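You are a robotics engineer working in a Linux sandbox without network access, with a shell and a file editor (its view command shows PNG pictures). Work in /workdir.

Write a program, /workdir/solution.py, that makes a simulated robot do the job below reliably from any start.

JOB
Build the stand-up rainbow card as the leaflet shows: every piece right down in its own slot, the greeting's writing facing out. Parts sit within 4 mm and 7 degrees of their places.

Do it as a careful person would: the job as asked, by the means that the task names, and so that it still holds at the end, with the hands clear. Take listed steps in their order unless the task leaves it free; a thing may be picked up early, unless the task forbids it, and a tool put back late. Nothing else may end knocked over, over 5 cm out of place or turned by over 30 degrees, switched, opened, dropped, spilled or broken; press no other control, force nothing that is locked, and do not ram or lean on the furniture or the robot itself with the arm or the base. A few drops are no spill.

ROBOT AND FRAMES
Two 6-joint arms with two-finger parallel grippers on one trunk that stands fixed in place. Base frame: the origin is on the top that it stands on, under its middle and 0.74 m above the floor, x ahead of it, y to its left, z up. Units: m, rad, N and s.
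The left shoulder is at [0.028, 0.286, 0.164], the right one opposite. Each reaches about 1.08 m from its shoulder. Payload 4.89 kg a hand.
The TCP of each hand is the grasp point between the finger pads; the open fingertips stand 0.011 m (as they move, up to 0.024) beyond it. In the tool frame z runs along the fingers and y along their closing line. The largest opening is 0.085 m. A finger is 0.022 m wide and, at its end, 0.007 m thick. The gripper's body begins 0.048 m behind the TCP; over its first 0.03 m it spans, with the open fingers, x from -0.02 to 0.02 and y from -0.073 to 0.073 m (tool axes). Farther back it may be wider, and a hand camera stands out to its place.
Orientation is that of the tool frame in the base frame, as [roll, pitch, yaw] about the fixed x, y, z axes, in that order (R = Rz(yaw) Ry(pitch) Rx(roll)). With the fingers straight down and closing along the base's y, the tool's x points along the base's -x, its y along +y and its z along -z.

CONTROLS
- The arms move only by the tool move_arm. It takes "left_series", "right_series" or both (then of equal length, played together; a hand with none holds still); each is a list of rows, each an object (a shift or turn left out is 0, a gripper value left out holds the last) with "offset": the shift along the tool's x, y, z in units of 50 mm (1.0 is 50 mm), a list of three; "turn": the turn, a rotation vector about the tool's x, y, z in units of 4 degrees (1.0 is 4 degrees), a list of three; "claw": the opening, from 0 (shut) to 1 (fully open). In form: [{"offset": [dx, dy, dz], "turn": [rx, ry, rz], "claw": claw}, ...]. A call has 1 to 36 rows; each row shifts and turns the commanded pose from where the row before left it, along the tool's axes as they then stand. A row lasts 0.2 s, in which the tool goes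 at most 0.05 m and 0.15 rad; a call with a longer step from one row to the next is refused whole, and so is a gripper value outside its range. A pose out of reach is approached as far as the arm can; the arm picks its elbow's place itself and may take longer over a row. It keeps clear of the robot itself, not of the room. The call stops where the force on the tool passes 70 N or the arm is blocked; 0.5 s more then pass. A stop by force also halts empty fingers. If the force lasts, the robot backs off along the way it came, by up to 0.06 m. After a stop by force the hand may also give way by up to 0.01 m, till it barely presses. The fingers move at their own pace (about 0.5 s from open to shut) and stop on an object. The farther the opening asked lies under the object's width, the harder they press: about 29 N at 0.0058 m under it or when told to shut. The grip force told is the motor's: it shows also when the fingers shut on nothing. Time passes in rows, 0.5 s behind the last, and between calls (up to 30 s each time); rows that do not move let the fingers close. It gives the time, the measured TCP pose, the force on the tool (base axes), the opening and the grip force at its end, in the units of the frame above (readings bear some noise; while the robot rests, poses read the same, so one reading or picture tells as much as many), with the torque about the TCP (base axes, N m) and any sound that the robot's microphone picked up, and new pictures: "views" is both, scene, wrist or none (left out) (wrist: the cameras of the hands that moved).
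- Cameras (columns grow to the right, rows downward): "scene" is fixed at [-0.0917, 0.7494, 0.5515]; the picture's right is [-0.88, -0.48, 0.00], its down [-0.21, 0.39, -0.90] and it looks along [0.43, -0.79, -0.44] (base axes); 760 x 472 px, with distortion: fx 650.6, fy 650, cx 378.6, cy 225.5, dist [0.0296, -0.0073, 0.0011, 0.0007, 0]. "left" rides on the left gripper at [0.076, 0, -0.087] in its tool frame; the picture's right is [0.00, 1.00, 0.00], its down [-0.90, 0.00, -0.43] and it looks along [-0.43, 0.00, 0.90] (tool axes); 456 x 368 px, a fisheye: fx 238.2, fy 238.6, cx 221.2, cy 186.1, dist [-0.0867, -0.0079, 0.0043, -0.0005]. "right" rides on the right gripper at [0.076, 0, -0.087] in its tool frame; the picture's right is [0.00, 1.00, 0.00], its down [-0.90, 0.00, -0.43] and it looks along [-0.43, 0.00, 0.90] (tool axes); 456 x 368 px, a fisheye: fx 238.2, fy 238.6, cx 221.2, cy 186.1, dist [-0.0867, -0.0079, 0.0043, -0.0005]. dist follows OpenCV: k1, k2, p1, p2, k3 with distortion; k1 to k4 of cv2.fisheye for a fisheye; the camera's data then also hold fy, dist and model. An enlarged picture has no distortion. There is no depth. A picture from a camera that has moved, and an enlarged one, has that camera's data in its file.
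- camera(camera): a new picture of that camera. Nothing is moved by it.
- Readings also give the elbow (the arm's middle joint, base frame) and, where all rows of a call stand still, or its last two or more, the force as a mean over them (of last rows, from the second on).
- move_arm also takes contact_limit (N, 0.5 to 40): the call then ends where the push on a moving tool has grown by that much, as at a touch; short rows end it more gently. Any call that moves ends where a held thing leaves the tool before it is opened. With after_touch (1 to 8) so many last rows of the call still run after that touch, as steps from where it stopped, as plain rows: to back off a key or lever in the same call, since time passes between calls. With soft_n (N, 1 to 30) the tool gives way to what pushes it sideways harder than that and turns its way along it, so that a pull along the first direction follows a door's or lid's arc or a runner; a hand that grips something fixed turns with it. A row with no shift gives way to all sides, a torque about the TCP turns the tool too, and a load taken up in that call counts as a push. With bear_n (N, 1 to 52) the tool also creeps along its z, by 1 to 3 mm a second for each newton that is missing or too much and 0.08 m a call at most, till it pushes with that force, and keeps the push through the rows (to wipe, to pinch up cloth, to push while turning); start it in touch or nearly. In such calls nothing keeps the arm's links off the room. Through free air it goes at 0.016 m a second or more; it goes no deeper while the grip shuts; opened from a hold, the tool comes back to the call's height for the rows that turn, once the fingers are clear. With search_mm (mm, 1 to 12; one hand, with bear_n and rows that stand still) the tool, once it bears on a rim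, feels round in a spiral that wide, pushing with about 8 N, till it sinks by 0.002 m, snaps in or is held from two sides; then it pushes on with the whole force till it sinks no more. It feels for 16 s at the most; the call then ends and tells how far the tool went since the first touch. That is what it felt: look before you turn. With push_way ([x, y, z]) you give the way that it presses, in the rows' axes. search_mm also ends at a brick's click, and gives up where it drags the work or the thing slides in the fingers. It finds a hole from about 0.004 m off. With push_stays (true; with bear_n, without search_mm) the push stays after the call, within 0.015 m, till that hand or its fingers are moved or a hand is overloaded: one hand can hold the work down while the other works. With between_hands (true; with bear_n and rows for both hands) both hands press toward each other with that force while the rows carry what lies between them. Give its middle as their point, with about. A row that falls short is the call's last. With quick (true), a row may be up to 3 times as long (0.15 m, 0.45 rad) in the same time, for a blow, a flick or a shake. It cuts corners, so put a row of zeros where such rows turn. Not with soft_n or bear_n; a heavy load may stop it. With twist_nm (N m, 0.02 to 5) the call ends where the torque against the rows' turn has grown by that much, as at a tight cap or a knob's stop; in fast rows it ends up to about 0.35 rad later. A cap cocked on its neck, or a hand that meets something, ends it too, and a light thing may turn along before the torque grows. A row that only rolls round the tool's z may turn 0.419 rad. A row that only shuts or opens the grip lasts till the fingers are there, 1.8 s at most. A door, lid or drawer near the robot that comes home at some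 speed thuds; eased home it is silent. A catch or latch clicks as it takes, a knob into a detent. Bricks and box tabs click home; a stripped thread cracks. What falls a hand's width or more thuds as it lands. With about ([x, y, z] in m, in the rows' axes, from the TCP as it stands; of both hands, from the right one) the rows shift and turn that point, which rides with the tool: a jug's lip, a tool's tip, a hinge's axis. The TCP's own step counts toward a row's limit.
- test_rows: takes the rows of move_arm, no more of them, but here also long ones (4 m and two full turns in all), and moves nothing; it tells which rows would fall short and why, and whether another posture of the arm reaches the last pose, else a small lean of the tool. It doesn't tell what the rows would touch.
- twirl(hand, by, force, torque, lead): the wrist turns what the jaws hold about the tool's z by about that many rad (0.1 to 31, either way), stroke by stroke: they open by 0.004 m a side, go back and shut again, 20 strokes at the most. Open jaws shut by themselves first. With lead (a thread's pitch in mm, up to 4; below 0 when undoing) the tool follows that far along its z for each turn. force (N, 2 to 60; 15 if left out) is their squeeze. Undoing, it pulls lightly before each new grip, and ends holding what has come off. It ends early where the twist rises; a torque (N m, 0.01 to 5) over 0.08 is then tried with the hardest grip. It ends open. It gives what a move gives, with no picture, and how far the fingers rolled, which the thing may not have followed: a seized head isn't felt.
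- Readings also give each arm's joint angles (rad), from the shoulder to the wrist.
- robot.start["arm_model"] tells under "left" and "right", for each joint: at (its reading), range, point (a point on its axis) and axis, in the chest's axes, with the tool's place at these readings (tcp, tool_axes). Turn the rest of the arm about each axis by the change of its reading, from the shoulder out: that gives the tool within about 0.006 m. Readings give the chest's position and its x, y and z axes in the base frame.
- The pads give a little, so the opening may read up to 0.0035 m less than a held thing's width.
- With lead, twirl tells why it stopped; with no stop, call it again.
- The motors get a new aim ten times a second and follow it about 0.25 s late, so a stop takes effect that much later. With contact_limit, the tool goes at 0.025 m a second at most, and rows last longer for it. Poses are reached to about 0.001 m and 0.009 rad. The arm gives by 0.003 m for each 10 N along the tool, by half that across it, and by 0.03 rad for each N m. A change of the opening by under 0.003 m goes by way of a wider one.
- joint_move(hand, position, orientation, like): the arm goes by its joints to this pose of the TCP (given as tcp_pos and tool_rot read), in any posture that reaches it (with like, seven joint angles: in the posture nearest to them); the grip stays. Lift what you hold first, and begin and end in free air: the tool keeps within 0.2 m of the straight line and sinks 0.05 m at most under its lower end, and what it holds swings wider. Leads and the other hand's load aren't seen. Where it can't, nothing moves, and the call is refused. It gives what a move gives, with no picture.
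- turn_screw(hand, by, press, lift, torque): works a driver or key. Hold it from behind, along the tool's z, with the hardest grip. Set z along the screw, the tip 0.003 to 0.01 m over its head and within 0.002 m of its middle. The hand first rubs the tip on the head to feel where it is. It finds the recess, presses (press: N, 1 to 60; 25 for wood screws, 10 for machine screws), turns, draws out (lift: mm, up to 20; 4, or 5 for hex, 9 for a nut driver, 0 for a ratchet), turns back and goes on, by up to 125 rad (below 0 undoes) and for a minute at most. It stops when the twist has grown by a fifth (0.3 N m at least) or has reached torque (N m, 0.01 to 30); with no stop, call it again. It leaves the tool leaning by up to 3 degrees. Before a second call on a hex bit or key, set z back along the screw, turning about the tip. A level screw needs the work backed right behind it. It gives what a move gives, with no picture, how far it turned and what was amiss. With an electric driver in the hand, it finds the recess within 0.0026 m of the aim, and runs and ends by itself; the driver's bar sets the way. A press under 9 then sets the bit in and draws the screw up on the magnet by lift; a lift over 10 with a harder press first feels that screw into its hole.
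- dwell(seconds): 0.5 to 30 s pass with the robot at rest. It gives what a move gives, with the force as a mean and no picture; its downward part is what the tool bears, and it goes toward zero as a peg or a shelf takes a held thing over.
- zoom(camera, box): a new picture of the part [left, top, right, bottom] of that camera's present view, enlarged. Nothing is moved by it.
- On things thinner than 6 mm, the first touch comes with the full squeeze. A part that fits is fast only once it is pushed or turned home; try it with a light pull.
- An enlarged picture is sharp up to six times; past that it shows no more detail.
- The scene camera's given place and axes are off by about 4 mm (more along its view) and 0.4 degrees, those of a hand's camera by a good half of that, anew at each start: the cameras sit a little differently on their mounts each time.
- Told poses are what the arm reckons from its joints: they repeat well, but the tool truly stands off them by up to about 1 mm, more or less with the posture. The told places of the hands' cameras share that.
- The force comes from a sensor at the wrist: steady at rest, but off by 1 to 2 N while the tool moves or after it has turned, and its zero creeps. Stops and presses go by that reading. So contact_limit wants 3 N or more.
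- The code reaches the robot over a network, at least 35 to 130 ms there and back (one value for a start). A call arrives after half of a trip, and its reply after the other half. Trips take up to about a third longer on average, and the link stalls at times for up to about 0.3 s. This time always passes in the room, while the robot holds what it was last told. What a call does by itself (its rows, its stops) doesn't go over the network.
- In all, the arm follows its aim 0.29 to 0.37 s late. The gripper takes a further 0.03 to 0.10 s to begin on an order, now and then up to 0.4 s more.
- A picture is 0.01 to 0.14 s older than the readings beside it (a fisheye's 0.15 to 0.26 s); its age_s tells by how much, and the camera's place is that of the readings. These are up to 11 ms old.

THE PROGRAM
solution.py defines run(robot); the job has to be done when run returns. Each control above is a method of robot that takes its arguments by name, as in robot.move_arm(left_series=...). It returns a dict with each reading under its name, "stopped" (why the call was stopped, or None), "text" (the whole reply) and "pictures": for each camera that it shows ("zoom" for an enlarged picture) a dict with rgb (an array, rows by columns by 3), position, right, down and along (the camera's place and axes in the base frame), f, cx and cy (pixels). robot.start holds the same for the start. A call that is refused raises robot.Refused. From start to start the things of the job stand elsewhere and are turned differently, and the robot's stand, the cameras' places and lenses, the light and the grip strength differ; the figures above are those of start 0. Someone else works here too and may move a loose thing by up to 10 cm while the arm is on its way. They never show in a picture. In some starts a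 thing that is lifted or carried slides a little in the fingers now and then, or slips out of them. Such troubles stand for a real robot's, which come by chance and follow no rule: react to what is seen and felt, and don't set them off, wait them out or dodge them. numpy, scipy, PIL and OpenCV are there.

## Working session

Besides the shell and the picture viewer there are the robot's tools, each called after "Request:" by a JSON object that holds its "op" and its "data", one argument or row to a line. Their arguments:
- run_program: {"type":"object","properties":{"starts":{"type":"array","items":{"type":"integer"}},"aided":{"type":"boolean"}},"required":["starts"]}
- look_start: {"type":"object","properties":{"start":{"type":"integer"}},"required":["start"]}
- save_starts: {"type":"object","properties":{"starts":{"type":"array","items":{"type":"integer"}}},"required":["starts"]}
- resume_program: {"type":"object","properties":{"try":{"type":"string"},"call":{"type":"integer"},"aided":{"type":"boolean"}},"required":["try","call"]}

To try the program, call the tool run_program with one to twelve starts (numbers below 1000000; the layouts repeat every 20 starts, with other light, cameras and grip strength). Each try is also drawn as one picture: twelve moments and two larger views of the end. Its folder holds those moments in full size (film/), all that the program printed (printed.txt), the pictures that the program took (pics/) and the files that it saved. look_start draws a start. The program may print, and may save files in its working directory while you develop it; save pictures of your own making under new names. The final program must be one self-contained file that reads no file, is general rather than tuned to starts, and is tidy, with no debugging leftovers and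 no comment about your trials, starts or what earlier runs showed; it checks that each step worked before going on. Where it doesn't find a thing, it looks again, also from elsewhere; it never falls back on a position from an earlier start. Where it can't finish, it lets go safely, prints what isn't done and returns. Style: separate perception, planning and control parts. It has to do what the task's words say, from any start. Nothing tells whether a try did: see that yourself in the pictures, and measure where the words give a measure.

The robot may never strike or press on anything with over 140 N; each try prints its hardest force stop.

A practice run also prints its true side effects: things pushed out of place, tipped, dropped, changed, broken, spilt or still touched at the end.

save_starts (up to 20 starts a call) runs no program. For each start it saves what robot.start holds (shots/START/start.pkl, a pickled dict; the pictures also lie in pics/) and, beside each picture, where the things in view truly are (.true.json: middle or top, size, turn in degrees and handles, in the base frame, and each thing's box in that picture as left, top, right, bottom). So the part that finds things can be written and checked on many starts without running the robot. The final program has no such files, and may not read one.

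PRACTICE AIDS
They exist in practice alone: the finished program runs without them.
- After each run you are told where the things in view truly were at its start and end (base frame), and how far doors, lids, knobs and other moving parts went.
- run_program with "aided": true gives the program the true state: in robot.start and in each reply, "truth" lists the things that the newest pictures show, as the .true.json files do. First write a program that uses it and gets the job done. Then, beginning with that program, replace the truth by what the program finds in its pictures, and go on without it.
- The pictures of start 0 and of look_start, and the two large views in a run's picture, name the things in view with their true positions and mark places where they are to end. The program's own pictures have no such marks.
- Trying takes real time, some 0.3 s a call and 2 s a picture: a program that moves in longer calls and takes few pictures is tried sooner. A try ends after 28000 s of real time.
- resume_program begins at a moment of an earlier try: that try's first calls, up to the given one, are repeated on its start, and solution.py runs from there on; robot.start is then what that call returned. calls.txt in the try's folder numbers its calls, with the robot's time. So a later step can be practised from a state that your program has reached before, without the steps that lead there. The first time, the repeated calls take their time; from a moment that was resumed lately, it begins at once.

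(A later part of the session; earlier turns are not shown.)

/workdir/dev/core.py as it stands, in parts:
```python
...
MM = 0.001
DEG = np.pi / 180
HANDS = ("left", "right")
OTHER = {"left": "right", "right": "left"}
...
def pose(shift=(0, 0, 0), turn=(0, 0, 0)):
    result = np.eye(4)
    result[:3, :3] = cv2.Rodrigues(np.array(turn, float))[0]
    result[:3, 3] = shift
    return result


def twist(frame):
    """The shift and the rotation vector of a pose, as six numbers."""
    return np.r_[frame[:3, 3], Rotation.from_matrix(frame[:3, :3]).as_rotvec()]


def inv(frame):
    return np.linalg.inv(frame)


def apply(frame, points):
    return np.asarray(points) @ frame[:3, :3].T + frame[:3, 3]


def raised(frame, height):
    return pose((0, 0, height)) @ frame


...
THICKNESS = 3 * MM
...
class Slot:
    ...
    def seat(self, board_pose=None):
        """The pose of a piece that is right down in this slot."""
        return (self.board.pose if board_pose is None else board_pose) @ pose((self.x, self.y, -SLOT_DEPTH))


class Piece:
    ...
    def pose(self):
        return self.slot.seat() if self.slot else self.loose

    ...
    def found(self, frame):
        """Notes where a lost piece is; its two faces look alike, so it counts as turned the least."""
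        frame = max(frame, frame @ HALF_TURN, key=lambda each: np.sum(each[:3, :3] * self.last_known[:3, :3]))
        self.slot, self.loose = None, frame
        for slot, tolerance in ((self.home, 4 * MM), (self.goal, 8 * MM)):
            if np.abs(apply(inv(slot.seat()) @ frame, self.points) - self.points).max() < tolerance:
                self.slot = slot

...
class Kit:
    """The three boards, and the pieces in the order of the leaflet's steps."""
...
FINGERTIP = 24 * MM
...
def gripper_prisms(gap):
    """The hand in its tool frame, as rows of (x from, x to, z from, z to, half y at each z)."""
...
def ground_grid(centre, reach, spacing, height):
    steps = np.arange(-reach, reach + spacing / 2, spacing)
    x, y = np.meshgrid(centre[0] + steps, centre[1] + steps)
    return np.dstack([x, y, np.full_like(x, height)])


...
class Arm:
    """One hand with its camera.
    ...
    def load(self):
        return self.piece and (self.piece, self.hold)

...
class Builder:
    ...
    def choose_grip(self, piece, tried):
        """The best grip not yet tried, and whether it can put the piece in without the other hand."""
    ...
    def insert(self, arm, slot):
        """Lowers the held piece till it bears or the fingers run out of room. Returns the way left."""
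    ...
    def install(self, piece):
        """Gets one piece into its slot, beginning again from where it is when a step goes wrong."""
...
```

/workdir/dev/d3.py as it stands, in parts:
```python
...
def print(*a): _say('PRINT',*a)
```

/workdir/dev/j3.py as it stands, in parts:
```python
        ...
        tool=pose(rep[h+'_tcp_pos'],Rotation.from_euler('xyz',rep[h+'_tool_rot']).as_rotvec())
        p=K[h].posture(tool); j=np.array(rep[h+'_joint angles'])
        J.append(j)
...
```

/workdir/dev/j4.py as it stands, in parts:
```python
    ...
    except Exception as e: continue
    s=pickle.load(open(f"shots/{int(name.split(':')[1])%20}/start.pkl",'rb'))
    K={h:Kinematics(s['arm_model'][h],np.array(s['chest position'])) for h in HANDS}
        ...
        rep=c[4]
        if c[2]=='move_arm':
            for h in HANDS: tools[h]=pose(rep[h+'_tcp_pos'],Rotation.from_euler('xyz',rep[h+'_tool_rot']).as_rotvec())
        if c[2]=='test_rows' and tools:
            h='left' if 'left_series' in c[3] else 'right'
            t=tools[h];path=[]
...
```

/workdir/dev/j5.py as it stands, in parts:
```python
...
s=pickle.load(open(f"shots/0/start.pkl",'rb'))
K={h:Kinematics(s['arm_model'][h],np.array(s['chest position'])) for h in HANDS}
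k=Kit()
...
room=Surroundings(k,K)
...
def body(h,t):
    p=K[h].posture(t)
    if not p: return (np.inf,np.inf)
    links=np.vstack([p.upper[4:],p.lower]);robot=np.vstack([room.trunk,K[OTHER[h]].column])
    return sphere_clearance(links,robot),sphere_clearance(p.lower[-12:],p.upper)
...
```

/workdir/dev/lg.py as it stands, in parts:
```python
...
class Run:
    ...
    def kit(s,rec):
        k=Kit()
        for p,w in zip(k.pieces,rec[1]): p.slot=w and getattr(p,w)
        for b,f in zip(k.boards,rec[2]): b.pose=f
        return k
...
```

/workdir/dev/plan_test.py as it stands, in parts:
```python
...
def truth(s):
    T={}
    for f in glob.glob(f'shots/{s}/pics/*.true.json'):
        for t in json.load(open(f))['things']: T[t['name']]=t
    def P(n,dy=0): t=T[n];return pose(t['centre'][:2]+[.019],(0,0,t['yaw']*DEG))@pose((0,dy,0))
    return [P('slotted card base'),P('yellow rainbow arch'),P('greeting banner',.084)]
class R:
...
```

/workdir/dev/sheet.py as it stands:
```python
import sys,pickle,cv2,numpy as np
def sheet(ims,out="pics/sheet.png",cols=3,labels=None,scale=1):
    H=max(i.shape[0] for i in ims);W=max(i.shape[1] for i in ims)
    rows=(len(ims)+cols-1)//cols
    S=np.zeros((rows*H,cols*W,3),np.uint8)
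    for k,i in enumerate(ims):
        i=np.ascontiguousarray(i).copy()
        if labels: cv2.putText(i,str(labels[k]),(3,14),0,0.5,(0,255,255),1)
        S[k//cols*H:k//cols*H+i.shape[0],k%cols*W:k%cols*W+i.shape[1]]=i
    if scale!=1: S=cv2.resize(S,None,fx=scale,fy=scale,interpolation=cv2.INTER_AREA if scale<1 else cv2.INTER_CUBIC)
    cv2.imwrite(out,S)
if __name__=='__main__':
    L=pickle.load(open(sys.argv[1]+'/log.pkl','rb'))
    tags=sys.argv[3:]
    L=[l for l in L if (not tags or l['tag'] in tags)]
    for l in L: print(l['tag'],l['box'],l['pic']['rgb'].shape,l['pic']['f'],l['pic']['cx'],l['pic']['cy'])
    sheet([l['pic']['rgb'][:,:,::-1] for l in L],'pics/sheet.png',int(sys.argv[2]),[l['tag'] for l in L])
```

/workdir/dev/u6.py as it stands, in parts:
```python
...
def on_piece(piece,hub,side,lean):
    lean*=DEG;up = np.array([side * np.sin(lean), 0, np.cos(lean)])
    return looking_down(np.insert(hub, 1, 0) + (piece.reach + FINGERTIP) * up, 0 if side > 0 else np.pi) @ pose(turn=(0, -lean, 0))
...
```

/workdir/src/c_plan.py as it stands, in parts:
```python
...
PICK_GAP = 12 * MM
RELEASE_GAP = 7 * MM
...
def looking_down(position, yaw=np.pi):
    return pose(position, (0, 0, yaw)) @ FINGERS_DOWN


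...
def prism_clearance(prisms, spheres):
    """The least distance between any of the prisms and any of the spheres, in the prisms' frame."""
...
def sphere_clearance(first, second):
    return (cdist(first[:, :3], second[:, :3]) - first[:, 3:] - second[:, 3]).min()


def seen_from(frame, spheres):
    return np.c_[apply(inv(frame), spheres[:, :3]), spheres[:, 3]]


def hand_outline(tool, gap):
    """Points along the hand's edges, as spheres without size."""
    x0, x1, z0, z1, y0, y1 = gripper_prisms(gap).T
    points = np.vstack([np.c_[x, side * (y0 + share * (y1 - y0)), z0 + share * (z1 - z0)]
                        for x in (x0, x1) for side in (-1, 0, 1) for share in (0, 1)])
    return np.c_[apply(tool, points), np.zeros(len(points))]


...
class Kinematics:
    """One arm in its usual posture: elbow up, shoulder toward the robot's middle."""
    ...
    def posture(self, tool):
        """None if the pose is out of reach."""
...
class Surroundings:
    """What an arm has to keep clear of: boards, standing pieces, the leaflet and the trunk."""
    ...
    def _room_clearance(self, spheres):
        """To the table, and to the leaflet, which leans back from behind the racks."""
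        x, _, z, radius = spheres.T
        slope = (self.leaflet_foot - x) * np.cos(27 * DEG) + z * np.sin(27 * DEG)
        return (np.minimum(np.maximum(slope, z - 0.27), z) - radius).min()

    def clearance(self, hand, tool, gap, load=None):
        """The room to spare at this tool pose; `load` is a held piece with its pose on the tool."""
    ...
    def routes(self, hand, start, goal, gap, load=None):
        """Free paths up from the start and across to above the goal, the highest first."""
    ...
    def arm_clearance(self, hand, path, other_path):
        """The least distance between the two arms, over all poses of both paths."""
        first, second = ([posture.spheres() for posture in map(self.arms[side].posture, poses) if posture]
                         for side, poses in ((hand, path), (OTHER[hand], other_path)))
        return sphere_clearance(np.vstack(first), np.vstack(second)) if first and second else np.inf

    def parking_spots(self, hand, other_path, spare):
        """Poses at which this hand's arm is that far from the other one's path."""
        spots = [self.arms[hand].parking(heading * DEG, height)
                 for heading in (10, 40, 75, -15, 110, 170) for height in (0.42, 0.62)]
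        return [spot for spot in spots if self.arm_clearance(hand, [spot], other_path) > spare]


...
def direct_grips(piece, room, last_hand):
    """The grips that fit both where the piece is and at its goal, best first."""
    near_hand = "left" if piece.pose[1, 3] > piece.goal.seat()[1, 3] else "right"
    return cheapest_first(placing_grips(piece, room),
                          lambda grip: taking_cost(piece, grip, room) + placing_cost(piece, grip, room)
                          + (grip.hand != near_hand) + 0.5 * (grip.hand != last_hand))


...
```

```bash
cd /workdir && cat >> dev/j5.py <<'E'
for name,n,h,t0,path,other,why,row in D:
    if why and 'body' in why and body(h,path[row-1])[0]>.05 or why and 'other' in why and room.arm_clearance(h,path[row-1:row],[other])>.02:
        print(name,n,h,why[-9:],row,len(path),path[row-1][:3,3]*1e3,path[row-1][:3,2]*100,other[:3,3]*1e3,'clr %.3f'%min(room.clearance(h,t,.012) for t in path[:row+1]),'arms %.3f'%room.arm_clearance(h,path[:row+1],[other]))
E
python3 dev/j5.py | tail -12; cat dev/why.py
```

```text
019:15 72 right other arm 10 10 [ 33. 329. 133.] [   0.   -1. -100.] [-271.  616.  419.] clr -0.019 arms 0.049
019:15 237 left ot's body 28 31 [199. 267. 183.] [-56. -53. -64.] [ 439. -350.  419.] clr -0.017 arms 0.322
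019:3 236 left other arm 24 29 [156. -53. 261.] [ 17.  52. -84.] [ 423. -551.  618.] clr 0.034 arms 0.023
020:15 74 right other arm 10 10 [ 33. 328. 134.] [  -0.    0. -100.] [ 61. 804. 620.] clr -0.017 arms 0.030
020:15 82 right other arm 30 30 [ 33. 328. 134.] [  -0.    0. -100.] [-272.  615.  420.] clr -0.018 arms 0.044
020:15 215 left ot's body 28 31 [200. 264. 188.] [-56. -53. -64.] [ 438. -351.  418.] clr -0.014 arms 0.322
020:15 308 left ot's body 28 30 [216. 264. 146.] [-55. -53. -64.] [ 436. -350.  419.] clr 0.004 arms 0.334
020:35 69 right other arm 9 9 [ 33. 329. 133.] [   0.   -0. -100.] [ 63. 804. 619.] clr -0.018 arms 0.032
020:35 73 right other arm 8 9 [ 33. 329. 158.] [   0.   -0. -100.] [ 63. 804. 619.] clr -0.018 arms 0.032
020:35 77 right other arm 29 29 [ 33. 329. 133.] [   0.   -0. -100.] [-272.  615.  419.] clr -0.019 arms 0.042
020:35 223 left ot's body 28 31 [203. 267. 186.] [-55. -53. -64.] [ 439. -350.  420.] clr -0.013 arms 0.323
020:35 313 left ot's body 27 30 [215. 267. 186.] [-55. -53. -64.] [ 439. -349.  419.] clr 0.001 arms 0.333
from plan_test import *
from lg import Run
a,i=sys.argv[1],int(sys.argv[2])
k=int(a.split(':')[-1])%20
b=Builder(R(k))
P=Run(a).fn('fit_board')[-1][3][3][2] if ':' in a else truth(k)
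for bd,p in zip(b.kit.boards,P): bd.pose=p;print(twist(p))
for p in b.kit.pieces[:i]: p.slot=p.goal
p=b.kit.pieces[i];room=b.room(p)
for (x,z,lean),yaw in itertools.product(p.pinches,(0,np.pi)):
    on=pose((x,0,z),(0,lean,0))@looking_down((0,0,FINGERTIP),yaw)
    v=np.array([(room.headroom(h,p.slot.seat()@on,PICK_GAP),room.headroom(h,p.goal.seat()@on,RELEASE_GAP)) for h in HANDS])*1e3
    if v[:,0].max()>-3 or len(sys.argv)>3: print(round(x*1e3),round(lean/DEG),round(yaw),v.round(0).tolist())
```

```bash
cd /workdir && sed -i 's/(10, 40, 75, -15, 110, 170)/(10, 40, 75, -15, 110, 165)/' src/c_plan.py && ./mk.sh && python3 dev/why.py 18 8 && cat > /tmp/t.py <<'E'
import sys; sys.path.insert(0,'/workdir/dev')
from plan_test import *
Arm.follow=follow;Arm.objection=lambda s,p:''
k=18
b=Builder(R(k));R.rows=0
for bd,p in zip(b.kit.boards,truth(k)): bd.pose=p
for h,a in b.arms.items():
    a.aim=a.tool=looking_down((.4,.22*b.models[h].side,.42));a.gap=PICK_GAP
for p in b.kit.pieces[:8]: p.slot=p.goal
p=b.kit.pieces[8]
g,direct=b.choose_grip(p,[]);a=b.arms[g.hand];print(g,direct)
room=b.room(p)
for g in direct_grips(p,room,'left'):
    t0,t1=p.pose@g.on_piece,p.goal.seat()@g.on_piece
    print(g.hand,t0[:3,3],t0[:3,2],b.models[g.hand].posture(t0).roll,t1[:3,3],t1[:3,2],b.models[g.hand].posture(t1).roll,len(list(room.routes(g.hand,t0,t1,THICKNESS,(p,inv(g.on_piece))))))
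    print([h for h in np.arange(0,.3,.02).round(2) if b.models[g.hand].posture(raised(t0,h))][-1:],[h for h in np.arange(0,.3,.02).round(2) if b.models[g.hand].posture(raised(t1,h))][-1:])
E
python3 /tmp/t.py
```

```text
[ 0.33  0.13  0.02  0.    0.   -0.14]
[ 0.34  0.43  0.02  0.    0.   -1.54]
[ 0.35 -0.13  0.02  0.    0.   -1.57]
86 33 3 [[-1.0, 1.0], [-1.0, 1.0]]
84 40 0 [[2.0, -inf], [2.0, -31.0]]
84 40 3 [[2.0, -6.0], [2.0, -6.0]]
82 50 0 [[7.0, -inf], [7.0, -50.0]]
82 50 3 [[7.0, -50.0], [7.0, -50.0]]
-86 -33 0 [[-1.0, -inf], [-inf, 1.0]]
-84 -40 0 [[2.0, -inf], [-inf, 1.0]]
-84 -40 3 [[2.0, -inf], [-inf, 1.0]]
-82 -50 0 [[7.0, -inf], [-inf, 2.0]]
-82 -50 3 [[7.0, -inf], [-inf, 2.0]]
Grip(hand='left', on_piece=array([[ 0.766,  0.   , -0.643,  0.099],
       [ 0.   , -1.   , -0.   ,  0.   ],
       [-0.643,  0.   , -0.766,  0.06 ],
       [ 0.   ,  0.   ,  0.   ,  1.   ]]), width=0.003) False
```

```bash
cd /workdir && ls -d runs/*start18 ; cat > dev/j6.py <<'E'
from lg import *
import pickle,re,collections
np.set_printoptions(precision=3)
k=Kit()
for b in k.boards: b.pose=pose((3,0,0))
for d in sorted(glob.glob('runs/01[4-9]_*')+glob.glob('runs/020*')):
    name=d.split('/')[1].replace('_start',':')
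    try: r=Run(name)
    except Exception as e: continue
    s=pickle.load(open(f"shots/{int(name.split(':')[1])%20}/start.pkl",'rb'))
    K={h:Kinematics(s['arm_model'][h],np.array(s['chest position'])) for h in HANDS}
    room=Surroundings(k,K);J=[];worst=(9,)
    for n,c in r.calls.items():
        rep=c[4]
        if c[2]=='move_arm':
            h='left' if 'left_series' in c[3] else 'right'
            t=pose(rep[h+'_tcp_pos'],Rotation.from_euler('xyz',rep[h+'_tool_rot']).as_rotvec())
            j=np.array(rep[h+'_joint angles']);J.append(j)
            cl=room.clearance(h,t,.007)
            if cl<worst[0]: worst=(round(float(cl),3),n,h,j)
    J=np.array(J)
    if worst[0]<.01: print(name,worst,'bend',J[:,3].min(),J[:,3].max(),'roll',np.abs(J[:,6]).max())
E
python3 dev/j6.py
```

```text
runs/019_start18
015:2 (0.004, 246, 'left', array([ 1.487,  0.07 ,  0.   ,  2.56 ,  2.644,  2.274, -1.597])) bend 1.019 2.646 roll 2.684
019:15 (0.004, 123, 'right', array([1.218, 0.75 , 0.   , 1.274, 1.958, 1.541, 0.447])) bend 0.71 2.534 roll 2.749
020:15 (-inf, 257, 'right', array([ 1.089,  1.176,  0.   ,  0.234,  0.578,  1.323, -2.927])) bend 0.234 2.576 roll 2.929
020:22 (0.008, 80, 'right', array([ 1.164,  0.171,  0.   ,  2.246,  2.447,  1.637, -2.053])) bend 0.857 2.524 roll 2.583
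020:35 (-inf, 265, 'right', array([ 1.087,  1.206,  0.   ,  0.178,  0.532,  1.318, -2.927])) bend 0.152 2.581 roll 2.932
```

```bash
cd /workdir && grep -E "choose_grip|> place" runs/019_start18/trace.txt | sed -n '15,20p'; python3 dev/why.py 19:18 8; python3 - <<'E'
import sys; sys.path.insert(0,'/workdir/dev')
from lg import *
r=Run('19:18')
import re
n0=[int(re.match(r'\[(\d+)',l).group(1)) for l in open(r.dir+'/trace.txt') if 'choose_grip red' in l][0]
for n in range(n0,n0+22):
    c=r.calls[n]
    if c[2]=='move_arm' and 'left_series' in c[3]: print(n,c[4]['left_joint angles'],c[4]['left_tcp_pos'])
E
```

```text
[241 402.0]   choose_grip orange arch -> (Grip(left x87 side-1.0 lean-33 w3), True) cpu 0.4
[249 418.3] > place  left card base
[268 451.5]   choose_grip red arch -> (Grip(left x99 side-1.0 lean-40 w3), True) cpu 0.4
[276 467.6] > place  left card base
[296 502.7]   choose_grip sun -> (Grip(right x0 side1.0 lean-0 w3), True) cpu 0.4
[304 515.4] > place  right card base
[ 0.33  0.12  0.02 -0.    0.   -0.17]
[ 0.34  0.43  0.02  0.   -0.   -1.53]
[ 0.35 -0.13  0.02  0.   -0.   -1.56]
86 33 3 [[-1.0, 1.0], [-1.0, 1.0]]
84 40 0 [[2.0, -inf], [2.0, -29.0]]
84 40 3 [[2.0, -4.0], [2.0, -4.0]]
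82 50 0 [[7.0, -inf], [7.0, -47.0]]
82 50 3 [[7.0, -47.0], [7.0, -47.0]]
-86 -33 0 [[-1.0, -inf], [-inf, 1.0]]
-84 -40 0 [[2.0, -inf], [-inf, 1.0]]
-84 -40 3 [[2.0, -inf], [-inf, 1.0]]
-82 -50 0 [[7.0, -inf], [-inf, 2.0]]
-82 -50 3 [[7.0, -inf], [-inf, 2.0]]
270 [0.288, -0.11, 0.0, 2.061, 1.688, 2.224, -1.154] [0.4122, 0.3291, 0.2288]
272 [0.288, -0.019, 0.0, 2.185, 1.901, 2.224, -1.154] [0.4116, 0.3297, 0.158]
274 [0.288, 0.175, 0.0, 2.293, 2.204, 2.224, -1.154] [0.4133, 0.3287, 0.0642]
275 [0.288, 0.175, 0.0, 2.293, 2.203, 2.224, -1.154] [0.4132, 0.3288, 0.0642]
276 [0.288, 0.115, 0.0, 2.269, 2.121, 2.224, -1.154] [0.413, 0.329, 0.0895]
278 [0.309, 0.316, 0.0, 1.401, 1.023, 1.473, 0.12] [0.4333, 0.1353, 0.2621]
280 [0.309, 0.442, 0.0, 1.662, 1.41, 1.473, 0.12] [0.4329, 0.1351, 0.0999]
282 [0.312, 0.468, 0.0, 1.677, 1.45, 1.475, 0.117] [0.4333, 0.134, 0.0809]
283 [0.312, 0.473, 0.0, 1.681, 1.459, 1.475, 0.117] [0.4336, 0.134, 0.0774]
284 [0.312, 0.478, 0.0, 1.684, 1.466, 1.475, 0.117] [0.4336, 0.134, 0.0741]
285 [0.312, 0.489, 0.0, 1.693, 1.485, 1.475, 0.117] [0.4335, 0.1339, 0.0657]
286 [0.314, 0.49, 0.0, 1.693, 1.489, 1.475, 0.119] [0.4333, 0.1336, 0.0642]
287 [0.314, 0.49, 0.0, 1.693, 1.489, 1.475, 0.117] [0.4333, 0.1334, 0.0642]
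288 [0.312, 0.377, 0.0, 1.578, 1.26, 1.475, 0.117] [0.4327, 0.1346, 0.1628]
```

```bash
cd /workdir && python3 - <<'E'
import sys; sys.path.insert(0,'/workdir/dev')
from plan_test import *
for s in range(20):
    T={}
    for f in glob.glob(f'shots/{s}/pics/*.true.json'):
        for t in json.load(open(f))['things']: T[t['name']]=t
    if s==0: print(list(T))
    P=truth(s); foot=np.mean([p[0,3]+.1175+.045 for p in P[1:]])
    for n,t in T.items():
        if 'leaf' in n or 'stand' in n: print(s,round(foot,3),n[:14],{k:v for k,v in t.items() if k not in('name','box')})
E
```

```text
['slotted card base', 'greeting banner', 'paper cloud', 'purple rainbow arch', 'blue rainbow arch', 'green rainbow arch', 'yellow rainbow arch', 'orange rainbow arch', 'red rainbow arch', 'pink paper balloon', 'teal paper balloon', 'purple paper balloon', 'paper sun', 'sky panel', 'rainbow card leaflet']
0 0.505 rainbow card l {'centre': [0.605, -0.018, 0.133], 'size': [0.42, 0.193, 0.265], 'yaw': -93.0, 'tilt': 0, 'foot_top_z': [0.0, 0.265]}
1 0.456 rainbow card l {'centre': [0.546, 0.123, 0.133], 'size': [0.42, 0.193, 0.265], 'yaw': -89.0, 'tilt': 0, 'foot_top_z': [0.0, 0.265]}
2 0.506 rainbow card l {'centre': [0.594, 0.098, 0.133], 'size': [0.42, 0.193, 0.265], 'yaw': -88.0, 'tilt': 0, 'foot_top_z': [0.0, 0.265]}
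3 0.452 rainbow card l {'centre': [0.54, 0.074, 0.133], 'size': [0.42, 0.193, 0.265], 'yaw': -89.0, 'tilt': 0, 'foot_top_z': [0.0, 0.265]}
4 0.456 rainbow card l {'centre': [0.542, -0.064, 0.133], 'size': [0.42, 0.193, 0.265], 'yaw': -89.0, 'tilt': 0, 'foot_top_z': [0.0, 0.265]}
5 0.507 rainbow card l {'centre': [0.588, 0.032, 0.133], 'size': [0.42, 0.193, 0.265], 'yaw': -89.0, 'tilt': 0, 'foot_top_z': [0.0, 0.265]}
6 0.506 rainbow card l {'centre': [0.601, 0.049, 0.133], 'size': [0.42, 0.193, 0.265], 'yaw': -93.0, 'tilt': 0, 'foot_top_z': [0.0, 0.265]}
7 0.506 rainbow card l {'centre': [0.607, -0.089, 0.133], 'size': [0.42, 0.193, 0.265], 'yaw': -90.0, 'tilt': 0, 'foot_top_z': [0.0, 0.265]}
8 0.504 rainbow card l {'centre': [0.6, -0.135, 0.133], 'size': [0.42, 0.193, 0.265], 'yaw': -92.0, 'tilt': 0, 'foot_top_z': [0.0, 0.265]}
9 0.509 rainbow card l {'centre': [0.607, -0.015, 0.133], 'size': [0.42, 0.193, 0.265], 'yaw': -89.0, 'tilt': 0, 'foot_top_z': [0.0, 0.265]}
10 0.506 rainbow card l {'centre': [0.598, -0.038, 0.133], 'size': [0.42, 0.193, 0.265], 'yaw': -94.0, 'tilt': 0, 'foot_top_z': [0.0, 0.265]}
11 0.455 rainbow card l {'centre': [0.547, -0.046, 0.133], 'size': [0.42, 0.193, 0.265], 'yaw': -94.0, 'tilt': 0, 'foot_top_z': [0.0, 0.265]}
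12 0.456 rainbow card l {'centre': [0.54, -0.047, 0.133], 'size': [0.42, 0.193, 0.265], 'yaw': -90.0, 'tilt': 0, 'foot_top_z': [0.0, 0.265]}
13 0.513 rainbow card l {'centre': [0.591, 0.03, 0.133], 'size': [0.42, 0.193, 0.265], 'yaw': -90.0, 'tilt': 0, 'foot_top_z': [0.0, 0.265]}
14 0.457 rainbow card l {'centre': [0.55, -0.023, 0.133], 'size': [0.42, 0.193, 0.265], 'yaw': -86.0, 'tilt': 0, 'foot_top_z': [0.0, 0.265]}
15 0.502 rainbow card l {'centre': [0.584, 0.191, 0.133], 'size': [0.42, 0.193, 0.265], 'yaw': -88.0, 'tilt': 0, 'foot_top_z': [0.0, 0.265]}
16 0.507 rainbow card l {'centre': [0.602, 0.074, 0.133], 'size': [0.42, 0.193, 0.265], 'yaw': -87.0, 'tilt': 0, 'foot_top_z': [0.0, 0.265]}
17 0.505 rainbow card l {'centre': [0.589, -0.055, 0.133], 'size': [0.42, 0.193, 0.265], 'yaw': -86.0, 'tilt': 0, 'foot_top_z': [0.0, 0.265]}
18 0.508 rainbow card l {'centre': [0.607, 0.097, 0.133], 'size': [0.42, 0.193, 0.265], 'yaw': -93.0, 'tilt': 0, 'foot_top_z': [0.0, 0.265]}
19 0.502 rainbow card l {'centre': [0.579, 0.062, 0.133], 'size': [0.42, 0.193, 0.265], 'yaw': -92.0, 'tilt': 0, 'foot_top_z': [0.0, 0.265]}
```

View /workdir/shots/18/pics/000_scene.png

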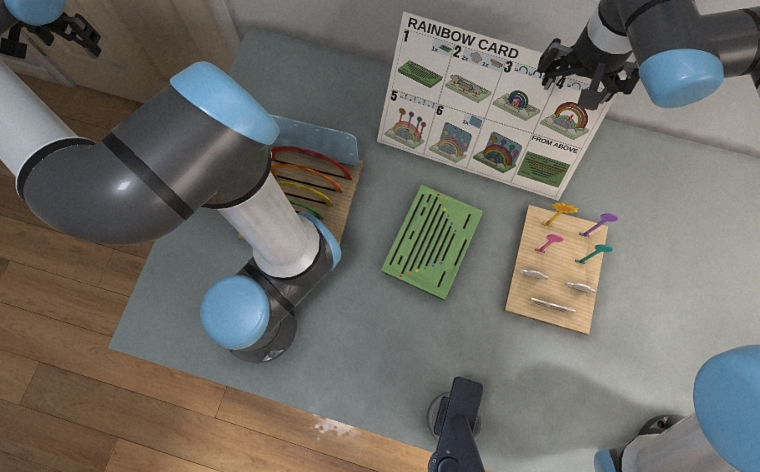

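```bash
cd /workdir && python3 - <<'E'
import sys; sys.path.insert(0,'/workdir/dev')
from plan_test import *
for s in range(20):
    T={}
    for f in glob.glob(f'shots/{s}/pics/*.true.json'):
        for t in json.load(open(f))['things']: T[t['name']]=t
    P=truth(s); st=R(s).start; L=T['rainbow card leaflet']
    print(s,*['(%.3f %.3f %4.0f)'%(p[0,3],p[1,3],np.degrees(twist(p)[5])) for p in P],'leaf %.3f %.3f'%tuple(L['centre'][:2]),np.round(st['left_tcp_pos'],2),np.round(st['right_tcp_pos'],2))
E
```

```text
0 (0.238 -0.044    6) (0.340 0.273  -87) (0.346 -0.268  -84) leaf 0.605 -0.018 [0.54 0.17 0.34] [ 0.65 -0.29  0.31]
1 (0.308 0.114   80) (0.293 0.404  -80) (0.294 -0.145  -91) leaf 0.546 0.123 [0.26 0.77 0.27] [0.47 0.01 0.28]
2 (0.212 0.085    4) (0.340 0.310  -90) (0.347 -0.203  -91) leaf 0.594 0.098 [0.62 0.34 0.26] [ 0.53 -0.19  0.36]
3 (0.195 0.027   72) (0.290 0.326  -95) (0.290 -0.208  -93) leaf 0.540 0.074 [0.51 0.31 0.36] [ 0.53 -0.18  0.33]
4 (0.170 -0.074   65) (0.295 0.223  -83) (0.292 -0.327  -90) leaf 0.542 -0.064 [0.55 0.09 0.27] [ 0.57 -0.5   0.37]
5 (0.189 0.075   39) (0.345 0.356  -95) (0.344 -0.181  -90) leaf 0.588 0.032 [0.61 0.51 0.36] [ 0.55 -0.09  0.28]
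6 (0.303 0.061  -34) (0.347 0.357  -96) (0.340 -0.189  -93) leaf 0.601 0.049 [0.48 0.35 0.35] [ 0.54 -0.15  0.35]
7 (0.280 -0.114  -23) (0.341 0.160  -83) (0.345 -0.345  -82) leaf 0.607 -0.089 [0.56 0.06 0.37] [ 0.49 -0.48  0.33]
8 (0.257 -0.111 -158) (0.344 0.134  -82) (0.339 -0.345  -90) leaf 0.600 -0.135 [0.56 0.   0.33] [ 0.54 -0.43  0.27]
9 (0.372 -0.032   95) (0.340 0.231  -82) (0.353 -0.254  -87) leaf 0.607 -0.015 [0.54 0.13 0.3 ] [ 0.61 -0.39  0.3 ]
10 (0.191 -0.044 -159) (0.342 0.235  -96) (0.345 -0.307  -92) leaf 0.598 -0.038 [0.54 0.14 0.31] [ 0.51 -0.36  0.37]
11 (0.188 0.006   91) (0.297 0.257  -92) (0.289 -0.245  -90) leaf 0.547 -0.046 [0.54 0.15 0.31] [ 0.5  -0.25  0.36]
12 (0.157 -0.007   96) (0.298 0.264  -86) (0.289 -0.243  -89) leaf 0.540 -0.047 [0.54 0.16 0.33] [ 0.59 -0.27  0.29]
13 (0.242 0.069  -41) (0.347 0.315  -89) (0.354 -0.193  -88) leaf 0.591 0.030 [0.65 0.33 0.31] [ 0.6  -0.14  0.27]
14 (0.207 -0.060  -28) (0.297 0.221  -84) (0.293 -0.311  -84) leaf 0.550 -0.023 [0.47 0.08 0.37] [ 0.55 -0.46  0.27]
15 (0.148 0.212 -136) (0.340 0.460  -90) (0.339 -0.045  -90) leaf 0.584 0.191 [0.21 0.92 0.33] [0.47 0.08 0.3 ]
16 (0.311 -0.032    4) (0.340 0.241  -88) (0.350 -0.258  -87) leaf 0.602 0.074 [0.62 0.24 0.32] [ 0.64 -0.41  0.28]
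17 (0.204 -0.005   81) (0.340 0.268  -87) (0.344 -0.252  -90) leaf 0.589 -0.055 [0.53 0.18 0.26] [ 0.51 -0.24  0.35]
18 (0.331 0.130   -8) (0.341 0.426  -88) (0.349 -0.133  -90) leaf 0.607 0.097 [0.42 0.86 0.27] [ 0.56 -0.02  0.33]
19 (0.314 0.105   56) (0.340 0.360  -90) (0.339 -0.146  -91) leaf 0.579 0.062 [0.54 0.48 0.34] [ 0.55 -0.1   0.28]
```

```bash
cd /workdir && cat > dev/rand_test.py <<'E'
from plan_test import *
import io
def layout(k):
    if k<20: return truth(k)
    g=np.random.default_rng(k)
    while 1:
        dx=g.choice([0,0,-.05]);y0=np.clip(g.normal(.03,.085),-.15,.22)
        P=[pose((g.uniform(.15,.375+dx),y0+g.uniform(-.05,.05),.019),(0,0,g.uniform(-np.pi,np.pi))),
           pose((.343+dx+g.uniform(-.005,.005),y0+g.uniform(.23,.29),.019),(0,0,g.uniform(-98,-80)*DEG)),
           pose((.345+dx+g.uniform(-.007,.009),y0-g.uniform(.23,.29),.019),(0,0,g.uniform(-98,-80)*DEG))]
        K=Kit();pts=[apply(p,ground_grid((0,0),1,.1,0).reshape(-1,3)*np.r_[b.size/2,0]) for b,p in zip(K.boards,P)]
        if min(cdist(pts[0],pts[1]).min(),cdist(pts[0],pts[2]).min())>.03 and np.linalg.norm(pts[0][:,:2],axis=1).min()>.07 and min(np.linalg.norm(q[:,:2]-(.06,s*.42),axis=1).min() for q in pts for s in(1,-1))>.1: return P
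class Sim:
    def __init__(s,k):
        s.b=b=Builder(R(k%20));s.notes=[];s.rows=0;s.leaf=9
        for bd,p in zip(b.kit.boards,layout(k)): bd.pose=p
        for h,a in b.arms.items():
            a.aim=a.tool=looking_down((.4,.22*b.models[h].side,.42));a.gap=PICK_GAP
        room=b.room()
        def objection(a,path):
            m=b.models[a.hand]
            P=[m.posture(t) for t in [a.aim]+list(path)]
            if not all(P[1:]): return 'fall short reach'
            if np.abs(np.unwrap([p.roll for p in P if p])).max()>3.05: return 'fall short joint 6'
            if room.arm_clearance(a.hand,path,[b.arms[OTHER[a.hand]].aim])<.013: return 'fall short other arm'
            return ''
        def follow(a,path,gap=None,**k):
            o=objection(a,path)
            if o: s.notes.append('!'+o[11:]);return False
            for t in path:
                p=b.models[a.hand].posture(t);x,_,z,r=np.vstack([p.lower,hand_outline(t,.007)]).T
                s.leaf=min(s.leaf,(np.maximum((room.leaflet_foot-x)*np.cos(27*DEG)+z*np.sin(27*DEG),z-.27)-r).min())
            a.aim=a.tool=path[-1];a.gap=a.gap if gap is None else gap;s.rows+=len(path);a.stopped=None;return True
        Arm.follow=follow;Arm.objection=objection
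        Arm.set_gap=lambda a,g:setattr(a,'gap',g or THICKNESS)
        Arm.look_at=lambda *a,**k:1
        Builder.sight=lambda *a,**k:1
        core.fit_edge_on=lambda v,p,f:f;core.fit_face_on=lambda v,p,t,h:(h,1);core.piece_support=lambda *a:1;core.ink_share=lambda *a:.3
        def press(b,a,piece):
            try: PD(b,a,piece)
            except Trouble as e:
                if 'felt' not in str(e): raise
        Builder.press_down=press
        def choose(b,p,t):
            g,d=CG(b,p,t);s.notes.append(f"{g.hand[0]}{abs(np.degrees(np.arcsin(g.on_piece[2,0]))):.0f}"+('' if d else 'RELAY'));return g,d
        Builder.choose_grip=choose
        def ff(b,p): p.found(p.last_known)
        Builder.find_fallen=ff
        core.print=lambda t:s.notes.append('['+t[4:40]+']')
PD,CG=Builder.press_down,Builder.choose_grip
if __name__=='__main__':
    core.ATTEMPTS=3
    for k in range(int(sys.argv[1]),int(sys.argv[2])):
        s=Sim(k);t0=time.time();ok='ok'
        try:
            for p in s.b.kit.pieces: s.b.install(p)
        except Trouble as e: ok='FAIL'
        P=s.b.kit.base.pose
        print(k,ok,'(%.2f %.2f %.0f)'%(P[0,3],P[1,3],np.degrees(twist(P)[5])),'leaf %.0f'%(s.leaf*1e3),*s.notes,round(time.time()-t0),flush=True)
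E
export OMP_NUM_THREADS=1; (python3 dev/rand_test.py 0 10 > /tmp/a.txt 2>&1 & python3 dev/rand_test.py 10 20 > /tmp/b.txt 2>&1; wait; cat /tmp/a.txt /tmp/b.txt | cut -c1-220)
```

```text
0 ok (0.24 -0.04 6) leaf 68 r0 r4 r4 l0 l0 l0 l0 l33 l40 r0 r0 r0 r0 l0 11
1 ok (0.31 0.11 80) leaf 17 r0 r4 r4 r15 r0 r0 l0 l33 l40 r0 r0 r0 r0 l0 13
2 ok (0.21 0.09 4) leaf 75 r0 r4 r4 l0 l0 l0 l0 l33 l40 r0 r0 r0 r0 l0 10
3 ok (0.20 0.03 72) leaf 84 r0 r4 r4 r0 r0 l0 l0 l33 l40 r0 r0 r0 r0 l0 11
4 ok (0.17 -0.07 65) leaf 56 r15 r4 l4 l0 l0 l0 l0 l33 l40 r0 r0 r0 r0 l0 10
5 ok (0.19 0.07 39) leaf 83 r0 r4 r4 r0 l0 l0 l0 l33 l40 r0 r0 r0 r0 l0 11
6 ok (0.30 0.06 -34) leaf 32 r0 r4 r4 r0 l0 l0 l0 l33 l40 r0 r0 r0 r0 l0 8
7 ok (0.28 -0.11 -23) leaf 37 r0 r4 r4 l0 l0 l0 l0 l33 l40 r0 r0 r0 r0 l0 9
8 ok (0.26 -0.11 -158) leaf 53 r0 r4 r4 l0 l0 l0 l0 l33 l40 r0 r0 r0 r0 l0 9
9 ok (0.37 -0.03 95) leaf 6 r0 r4 r4 l0 l0 l0 l0 l33 l40 r0 r0 r0 r0 l0 10
10 ok (0.19 -0.04 -159) leaf 61 r0 r4 r21 l0 l0 l0 l0 l33 l40 r0 r0 r0 r0 l0 9
11 ok (0.19 0.01 91) leaf 64 r0 r4 r4 l0 l0 l0 l0 l33 l40 r0 r0 r0 r0 l0 12
12 ok (0.16 -0.01 96) leaf 77 r0 r4 r4 l0 l0 l0 l0 l33 l40 r0 r0 r0 r0 l0 11
13 ok (0.24 0.07 -41) leaf 73 r0 r4 r4 l0 l0 l0 l0 l33 l40 r0 r0 r0 r0 l0 8
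14 ok (0.21 -0.06 -28) leaf 57 r15 r4 r4 l0 l0 l0 l0 l33 l40 r0 r0 r0 r0 l0 10
15 ok (0.15 0.21 -136) leaf 72 r0 r4 r4 r15 l0 l0 l0 l33 l40 r0 r0 r0 r0 l0 9
16 ok (0.31 -0.03 4) leaf 14 r0 r4 r4 l0 l0 l0 l0 l33 l40 r0 r0 r0 r0 l0 11
17 ok (0.20 -0.01 81) leaf 81 r0 r4 r4 l0 l0 l0 l0 l33 l40 r0 r0 r0 r0 l0 12
18 ok (0.33 0.13 -8) leaf 28 r0 r4 r4 r0 l0 l0 l0 l33 l40RELAY r0 r0 r0 r0 l0 10
19 ok (0.31 0.10 56) leaf 72 r0 r4 r4 r0 l0 l0 l0 l33 l40 r0 r0 r0 r0 l0 10
```

```bash
cd /workdir && export OMP_NUM_THREADS=1; (timeout 560 python3 dev/rand_test.py 20 60 > /tmp/a.txt 2>&1 & timeout 560 python3 dev/rand_test.py 60 100 > /tmp/b.txt 2>&1; wait; cat /tmp/a.txt /tmp/b.txt | wc -l; cat /tmp/a.txt /tmp/b.txt | grep -E 'FAIL|RELAY|\[|!|Error'| cut -c1-260); cat /tmp/a.txt /tmp/b.txt | awk '{print $7}' | sort -n | head -30 | tr '\n' ' '
```

```text
80
23 FAIL (0.16 -0.02 -71) leaf 120 r0 l4RELAY [left cloud: it could not be passed t] l4RELAY [left cloud: it could not be passed t] r4RELAY [left cloud: it could not be passed t] 4
35 ok (0.37 -0.04 -180) leaf 3 r0 r4 r4 l0 l0 l0 l0 r33 l40RELAY r0 r0 r0 r0 l0 15
36 ok (0.23 0.05 -81) leaf 83 r0 r4 r4 r0 r0 l0 l0 l33 l40RELAY r0 r0 r0 r0 l0 11
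45 ok (0.28 0.01 4) leaf 30 r15 r4 r4 l0 l0 l0 l0 l33 l40RELAY r0 r0 r0 r0 l0 12
54 FAIL (0.18 -0.18 97) leaf 53 l0 r4 r4 l0 l0 l0 l0 l33 r40 r0 l25RELAY [purple balloon: it could not be pass] l25RELAY [purple balloon: it could not be pass] l25RELAY [purple balloon: it could not be pass] 26
66 ok (0.34 0.18 -3) leaf 25 r0 r4 r4 r0 l0 l0 l0 l33 l40RELAY r0 r0 r0 r0 l0 13
67 ok (0.24 0.01 35) leaf 75 r0 r4 r4 r0 l0 l0 l0 l33 l40RELAY r0 r0 r0 r0 l0 13
76 ok (0.30 0.04 120) leaf 56 r0 r4 r4 l0 l0 l0 l0 l33 l40RELAY r0 r0 r0 r0 l0 12
81 ok (0.36 0.11 -20) leaf 4 r0 r4 r4 r0 l0 l0 l0 l33 l40RELAY r0 r0 r0 r0 l0 11
83 ok (0.26 -0.02 -57) leaf 75 r0 r4 r4 r0 l0 l0 l0 l33 l40RELAY r0 r0 r0 r0 l0 10
94 ok (0.31 0.03 -61) leaf 56 r0 r4 r4 l0 l0 l0 l0 l33 l40RELAY r0 r0 r0 r0 l0 11
99 ok (0.28 0.14 -79) leaf 62 r0 r4 r4 r15 r0 l0 l0 l33 l40RELAY r0 r0 r0 r0 l0 12
1 3 3 4 6 6 7 9 10 10 13 15 20 24 25 26 30 31 37 38 49 50 50 53 54 54 55 55 55 55 
```

```bash
cd /workdir && cat > dev/why2.py <<'E'
from rand_test import *
def reason(room,h,tool,gap):
    m=room.arms[h];worst=(9,'')
    for lift in (0, 0.012, 0.025, 0.045, 0.07):
        t=raised(tool,lift);p=m.posture(t)
        if p is None:
            c=t[:3,3]-m.tool_length*t[:3,2]-m.origin
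            return 'reach%.2f'%np.linalg.norm(c)
        if abs(p.roll)>m.roll_limit: return 'roll%.2f'%p.roll
        robot=np.vstack([room.trunk,room.arms[OTHER[h]].column]);bulky=np.vstack([robot,p.upper])+(0,0,0,6*MM);links=np.vstack([p.upper[4:],p.lower])
        for n,v in dict(thing=prism_clearance(gripper_prisms(gap),seen_from(t,room.things)),handbody=prism_clearance(gripper_prisms(gap),seen_from(t,bulky)),linkbody=sphere_clearance(links,robot)-.01,self=sphere_clearance(p.lower[-12:],p.upper)-.003,linkthing=(room.tree.query(links[:,:3])[0]-links[:,3]).min()-.008,room=room._room_clearance(np.vstack([links,hand_outline(t,gap)]))).items(): worst=min(worst,(v,n))
    return '%s%.0f'%(worst[1] if worst[0]<0 else 'OK',worst[0]*1e3)
for a in sys.argv[1:]:
    k,i=map(int,a.split(':'));b=Sim(k).b
    for p in b.kit.pieces[:i]: p.slot=p.goal
    p=b.kit.pieces[i];room=b.room(p);print(a,p.name)
    for (x,z,lean),yaw in itertools.product(p.pinches,(0,np.pi)):
        on=pose((x,0,z),(0,lean,0))@looking_down((0,0,FINGERTIP),yaw)
        v=[(reason(room,h,p.slot.seat()@on,PICK_GAP),reason(room,h,p.goal.seat()@on,RELEASE_GAP)) for h in HANDS]
        if not all('thing' in r[1] and 'link' not in r[1] for r in v): print('  ',round(x*1e3),round(lean/DEG),round(yaw),*v[0],'|',*v[1])
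E
python3 dev/why2.py 23:1 54:10 36:8 45:8 67:8 76:8 83:8 99:8
```

```text
23:1 left cloud
   0 0 0 thing-8 roll-3.03 | thing-8 handbody-21
   0 0 3 thing-8 handbody-21 | thing-8 handbody-21
   0 15 0 thing-8 roll-3.05 | thing-8 handbody-21
   0 15 3 thing-8 handbody-21 | thing-8 handbody-21
   0 -15 0 thing-2 roll-3.01 | thing-2 handbody-15
   0 -15 3 thing-2 handbody-15 | thing-2 handbody-15
   0 24 0 thing-1 roll-3.06 | thing-1 handbody-20
   0 24 3 thing-1 handbody-20 | thing-1 handbody-20
   0 -24 0 OK8 roll-3.00 | OK8 handbody-10
   0 -24 3 OK8 handbody-10 | OK8 handbody-10
   0 31 0 OK6 roll-3.07 | reach0.22 handbody-18
   0 31 3 OK6 handbody-18 | reach0.22 handbody-18
   0 -31 0 OK10 roll-2.99 | OK10 handbody-7
   0 -31 3 OK10 handbody-7 | OK10 handbody-7
   8 21 0 OK3 roll-3.06 | OK3 handbody-19
   8 21 3 OK3 handbody-19 | OK3 handbody-19
   -8 -21 0 OK10 roll-3.00 | OK10 handbody-6
   -8 -21 3 OK10 handbody-6 | OK10 handbody-6
   19 4 0 thing-7 roll-3.04 | thing-7 handbody-24
   19 4 3 thing-7 handbody-24 | thing-7 handbody-24
   -19 -4 0 OK3 roll-3.02 | OK3 handbody-13
   -19 -4 3 OK3 handbody-13 | OK3 handbody-13
54:10 purple balloon
   0 0 0 reach0.98 OK22 | linkthing-50 OK22
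   0 0 3 reach0.98 OK22 | linkthing-50 OK22
   -1 15 0 reach1.04 OK20 | linkthing-48 OK20
   -1 15 3 reach1.04 OK20 | linkthing-48 OK20
   1 -15 0 reach0.92 OK21 | linkthing-27 OK12
   1 -15 3 reach0.92 OK21 | linkthing-27 OK12
   -2 25 0 reach1.08 OK18 | linkthing-38 OK18
   -2 25 3 reach1.08 OK18 | linkthing-38 OK18
   2 -25 0 OK33 OK19 | linkthing-9 reach0.27
   2 -25 3 OK33 OK19 | linkthing-9 reach0.27
   4 3 0 reach1.00 OK22 | linkthing-52 OK22
   4 3 3 reach1.00 OK22 | linkthing-52 OK22
   -4 -3 0 reach0.96 OK22 | linkthing-45 OK22
   -4 -3 3 reach0.96 OK22 | linkthing-45 OK22
36:8 red arch
   0 0 0 thing-13 OK1 | thing-13 OK1
   0 0 3 thing-13 OK1 | thing-13 OK1
   19 15 0 thing-14 OK1 | thing-14 OK1
   19 15 3 thing-14 OK1 | thing-14 OK1
   -19 -15 0 thing-13 OK1 | thing-13 OK1
   -19 -15 3 thing-13 OK1 | thing-13 OK1
   32 25 0 thing-14 OK1 | thing-14 OK1
   32 25 3 thing-14 OK1 | thing-14 OK1
   -32 -25 0 thing-14 OK1 | reach0.93 OK1
   -32 -25 3 thing-14 OK1 | reach0.93 OK1
   86 33 3 thing-1 OK1 | thing-1 OK1
   82 50 0 OK7 linkthing-15 | linkthing-42 linkthing-15
   -86 -33 0 thing-1 reach0.24 | reach1.00 OK1
   -86 -33 3 thing-7 reach0.24 | reach1.00 OK1
   -84 -40 0 OK2 reach0.21 | reach1.03 OK1
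   -84 -40 3 OK2 reach0.21 | reach1.03 OK1
   -82 -50 0 OK7 reach0.19 | reach1.05 OK2
   -82 -50 3 OK7 reach0.19 | reach1.05 OK2
45:8 red arch
   0 0 0 thing-13 OK1 | thing-13 OK1
   0 0 3 thing-13 OK1 | thing-13 OK1
   19 15 0 thing-14 OK1 | thing-14 OK1
   19 15 3 thing-14 OK1 | thing-14 OK1
   -19 -15 0 thing-13 OK1 | thing-13 OK1
   -19 -15 3 thing-13 OK1 | thing-13 OK1
   32 25 0 thing-14 OK1 | thing-14 OK1
   32 25 3 thing-14 OK1 | thing-14 OK1
   -32 -25 0 thing-14 OK1 | reach0.90 OK1
   -32 -25 3 thing-14 OK1 | reach0.90 OK1
   86 33 0 thing-6 room-15 | thing-6 room-15
   86 33 3 thing-1 OK1 | thing-1 OK1
   84 40 0 thing-2 room-28 | thing-2 room-28
   84 40 3 OK2 room-5 | OK2 room-5
   82 50 0 thing-8 room-49 | linkthing-11 room-49
   82 50 3 OK3 room-49 | linkthing-11 room-49
   -86 -33 0 thing-1 OK1 | reach0.96 OK1
   -86 -33 3 thing-7 handbody-26 | reach0.96 handbody-26
   -84 -40 0 OK2 linkbody-11 | reach0.98 linkbody-15
   -84 -40 3 OK2 handbody-38 | reach0.98 handbody-38
   -82 -50 0 OK7 linkbody-47 | reach1.01 linkbody-47
   -82 -50 3 OK7 linkbody-47 | reach1.01 linkbody-47
67:8 red arch
   0 0 0 thing-13 OK1 | thing-13 OK1
   0 0 3 thing-13 OK1 | thing-13 OK1
   19 15 0 thing-14 OK1 | thing-14 OK1
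   19 15 3 thing-14 OK1 | thing-14 OK1
   -19 -15 0 thing-13 OK1 | thing-13 OK1
   -19 -15 3 thing-13 OK1 | thing-13 OK1
   32 25 0 thing-14 OK1 | thing-14 OK1
   32 25 3 thing-14 OK1 | thing-14 OK1
   -32 -25 0 thing-14 OK1 | reach0.91 OK1
   -32 -25 3 thing-14 OK1 | reach0.91 OK1
   84 40 0 OK2 linkthing-17 | OK2 roll-2.98
   84 40 3 OK2 linkthing-17 | OK2 linkthing-17
   82 50 0 OK7 linkthing-31 | linkthing-24 roll-3.01
   82 50 3 OK7 linkthing-31 | linkthing-24 linkthing-31
   -86 -33 0 thing-1 linkbody-11 | reach0.98 OK0
   -86 -33 3 thing-7 linkbody-11 | reach0.98 OK0
   -84 -40 0 OK2 linkbody-27 | reach1.01 handbody-6
   -84 -40 3 OK2 linkbody-27 | reach1.01 handbody-6
   -82 -50 0 OK7 linkbody-37 | reach1.03 handbody-15
   -82 -50 3 OK7 linkbody-37 | reach1.03 handbody-15
76:8 red arch
   0 0 0 thing-13 OK1 | thing-13 OK1
   0 0 3 thing-13 OK1 | thing-13 OK1
   19 15 0 thing-14 OK1 | thing-14 OK1
   19 15 3 thing-14 OK1 | thing-14 OK1
   -19 -15 0 thing-13 OK1 | reach0.91 OK1
   -19 -15 3 thing-13 OK1 | reach0.91 OK1
   32 25 0 thing-14 OK1 | thing-14 OK1
   32 25 3 thing-14 OK1 | thing-14 OK1
   -32 -25 0 thing-14 OK1 | reach0.95 OK1
   -32 -25 3 thing-14 OK1 | reach0.95 OK1
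   86 33 0 thing-6 reach0.24 | thing-6 OK1
   86 33 3 thing-1 reach0.24 | thing-1 OK1
   84 40 0 OK2 reach0.21 | linkthing-1 OK1
   84 40 3 OK2 reach0.21 | linkthing-1 OK1
   82 50 0 OK5 reach0.17 | linkthing-42 OK2
   82 50 3 OK7 reach0.17 | linkthing-42 OK2
   -86 -33 3 thing-7 roll-2.99 | reach1.02 thing-13
   -84 -40 3 OK2 roll-3.01 | reach1.04 thing-13
   -82 -50 3 OK7 roll-3.03 | reach1.07 thing-23
83:8 red arch
   0 0 0 thing-13 OK1 | thing-13 OK1
   0 0 3 thing-13 OK1 | thing-13 OK1
   19 15 0 thing-14 roll-2.99 | thing-14 OK1
   19 15 3 thing-14 OK1 | thing-14 OK1
   -19 -15 0 thing-13 OK1 | thing-13 OK1
   -19 -15 3 thing-13 OK1 | thing-13 OK1
   32 25 0 thing-14 roll-3.02 | thing-14 OK1
   32 25 3 thing-14 OK1 | thing-14 OK1
   -32 -25 0 thing-14 OK1 | reach0.91 OK1
   -32 -25 3 thing-14 OK1 | reach0.91 OK1
   86 33 0 thing-6 roll-3.04 | thing-6 OK1
   84 40 0 OK2 roll-3.05 | OK2 thing-2
   82 50 0 OK7 roll-3.07 | linkthing-15 linkthing-11
   82 50 3 OK7 linkthing-11 | linkthing-15 linkthing-11
   -86 -33 0 thing-1 OK1 | reach0.98 OK1
   -86 -33 3 thing-7 OK1 | reach0.98 OK1
   -84 -40 0 OK2 reach0.25 | reach1.00 OK1
   -84 -40 3 OK2 reach0.25 | reach1.00 OK1
   -82 -50 0 OK7 reach0.21 | reach1.03 OK2
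   -82 -50 3 OK7 reach0.21 | reach1.03 OK2
99:8 red arch
   0 0 0 thing-13 OK1 | reach0.92 OK1
   0 0 3 thing-13 OK1 | reach0.92 OK1
   19 15 0 thing-14 OK1 | thing-14 OK1
   19 15 3 thing-14 OK1 | thing-14 OK1
   -19 -15 0 thing-13 OK1 | reach0.98 OK1
   -19 -15 3 thing-13 OK1 | reach0.98 OK1
   32 25 0 thing-14 OK1 | thing-14 OK1
   32 25 3 thing-14 OK1 | thing-14 OK1
   -32 -25 0 thing-14 OK1 | reach1.03 OK1
   -32 -25 3 thing-14 OK1 | reach1.03 OK1
   86 33 3 thing-1 OK1 | thing-1 OK1
   82 50 0 OK7 linkthing-23 | OK7 linkthing-23
   82 50 3 OK7 linkthing-23 | OK7 linkthing-23
   -86 -33 0 thing-1 OK1 | reach1.10 OK1
   -86 -33 3 thing-7 OK1 | reach1.10 OK1
   -84 -40 0 OK2 handbody-9 | reach1.12 OK1
   -84 -40 3 OK2 handbody-9 | reach1.12 OK1
   -82 -50 0 OK7 handbody-23 | reach1.14 reach0.88
   -82 -50 3 OK7 handbody-23 | reach1.14 reach0.88
```

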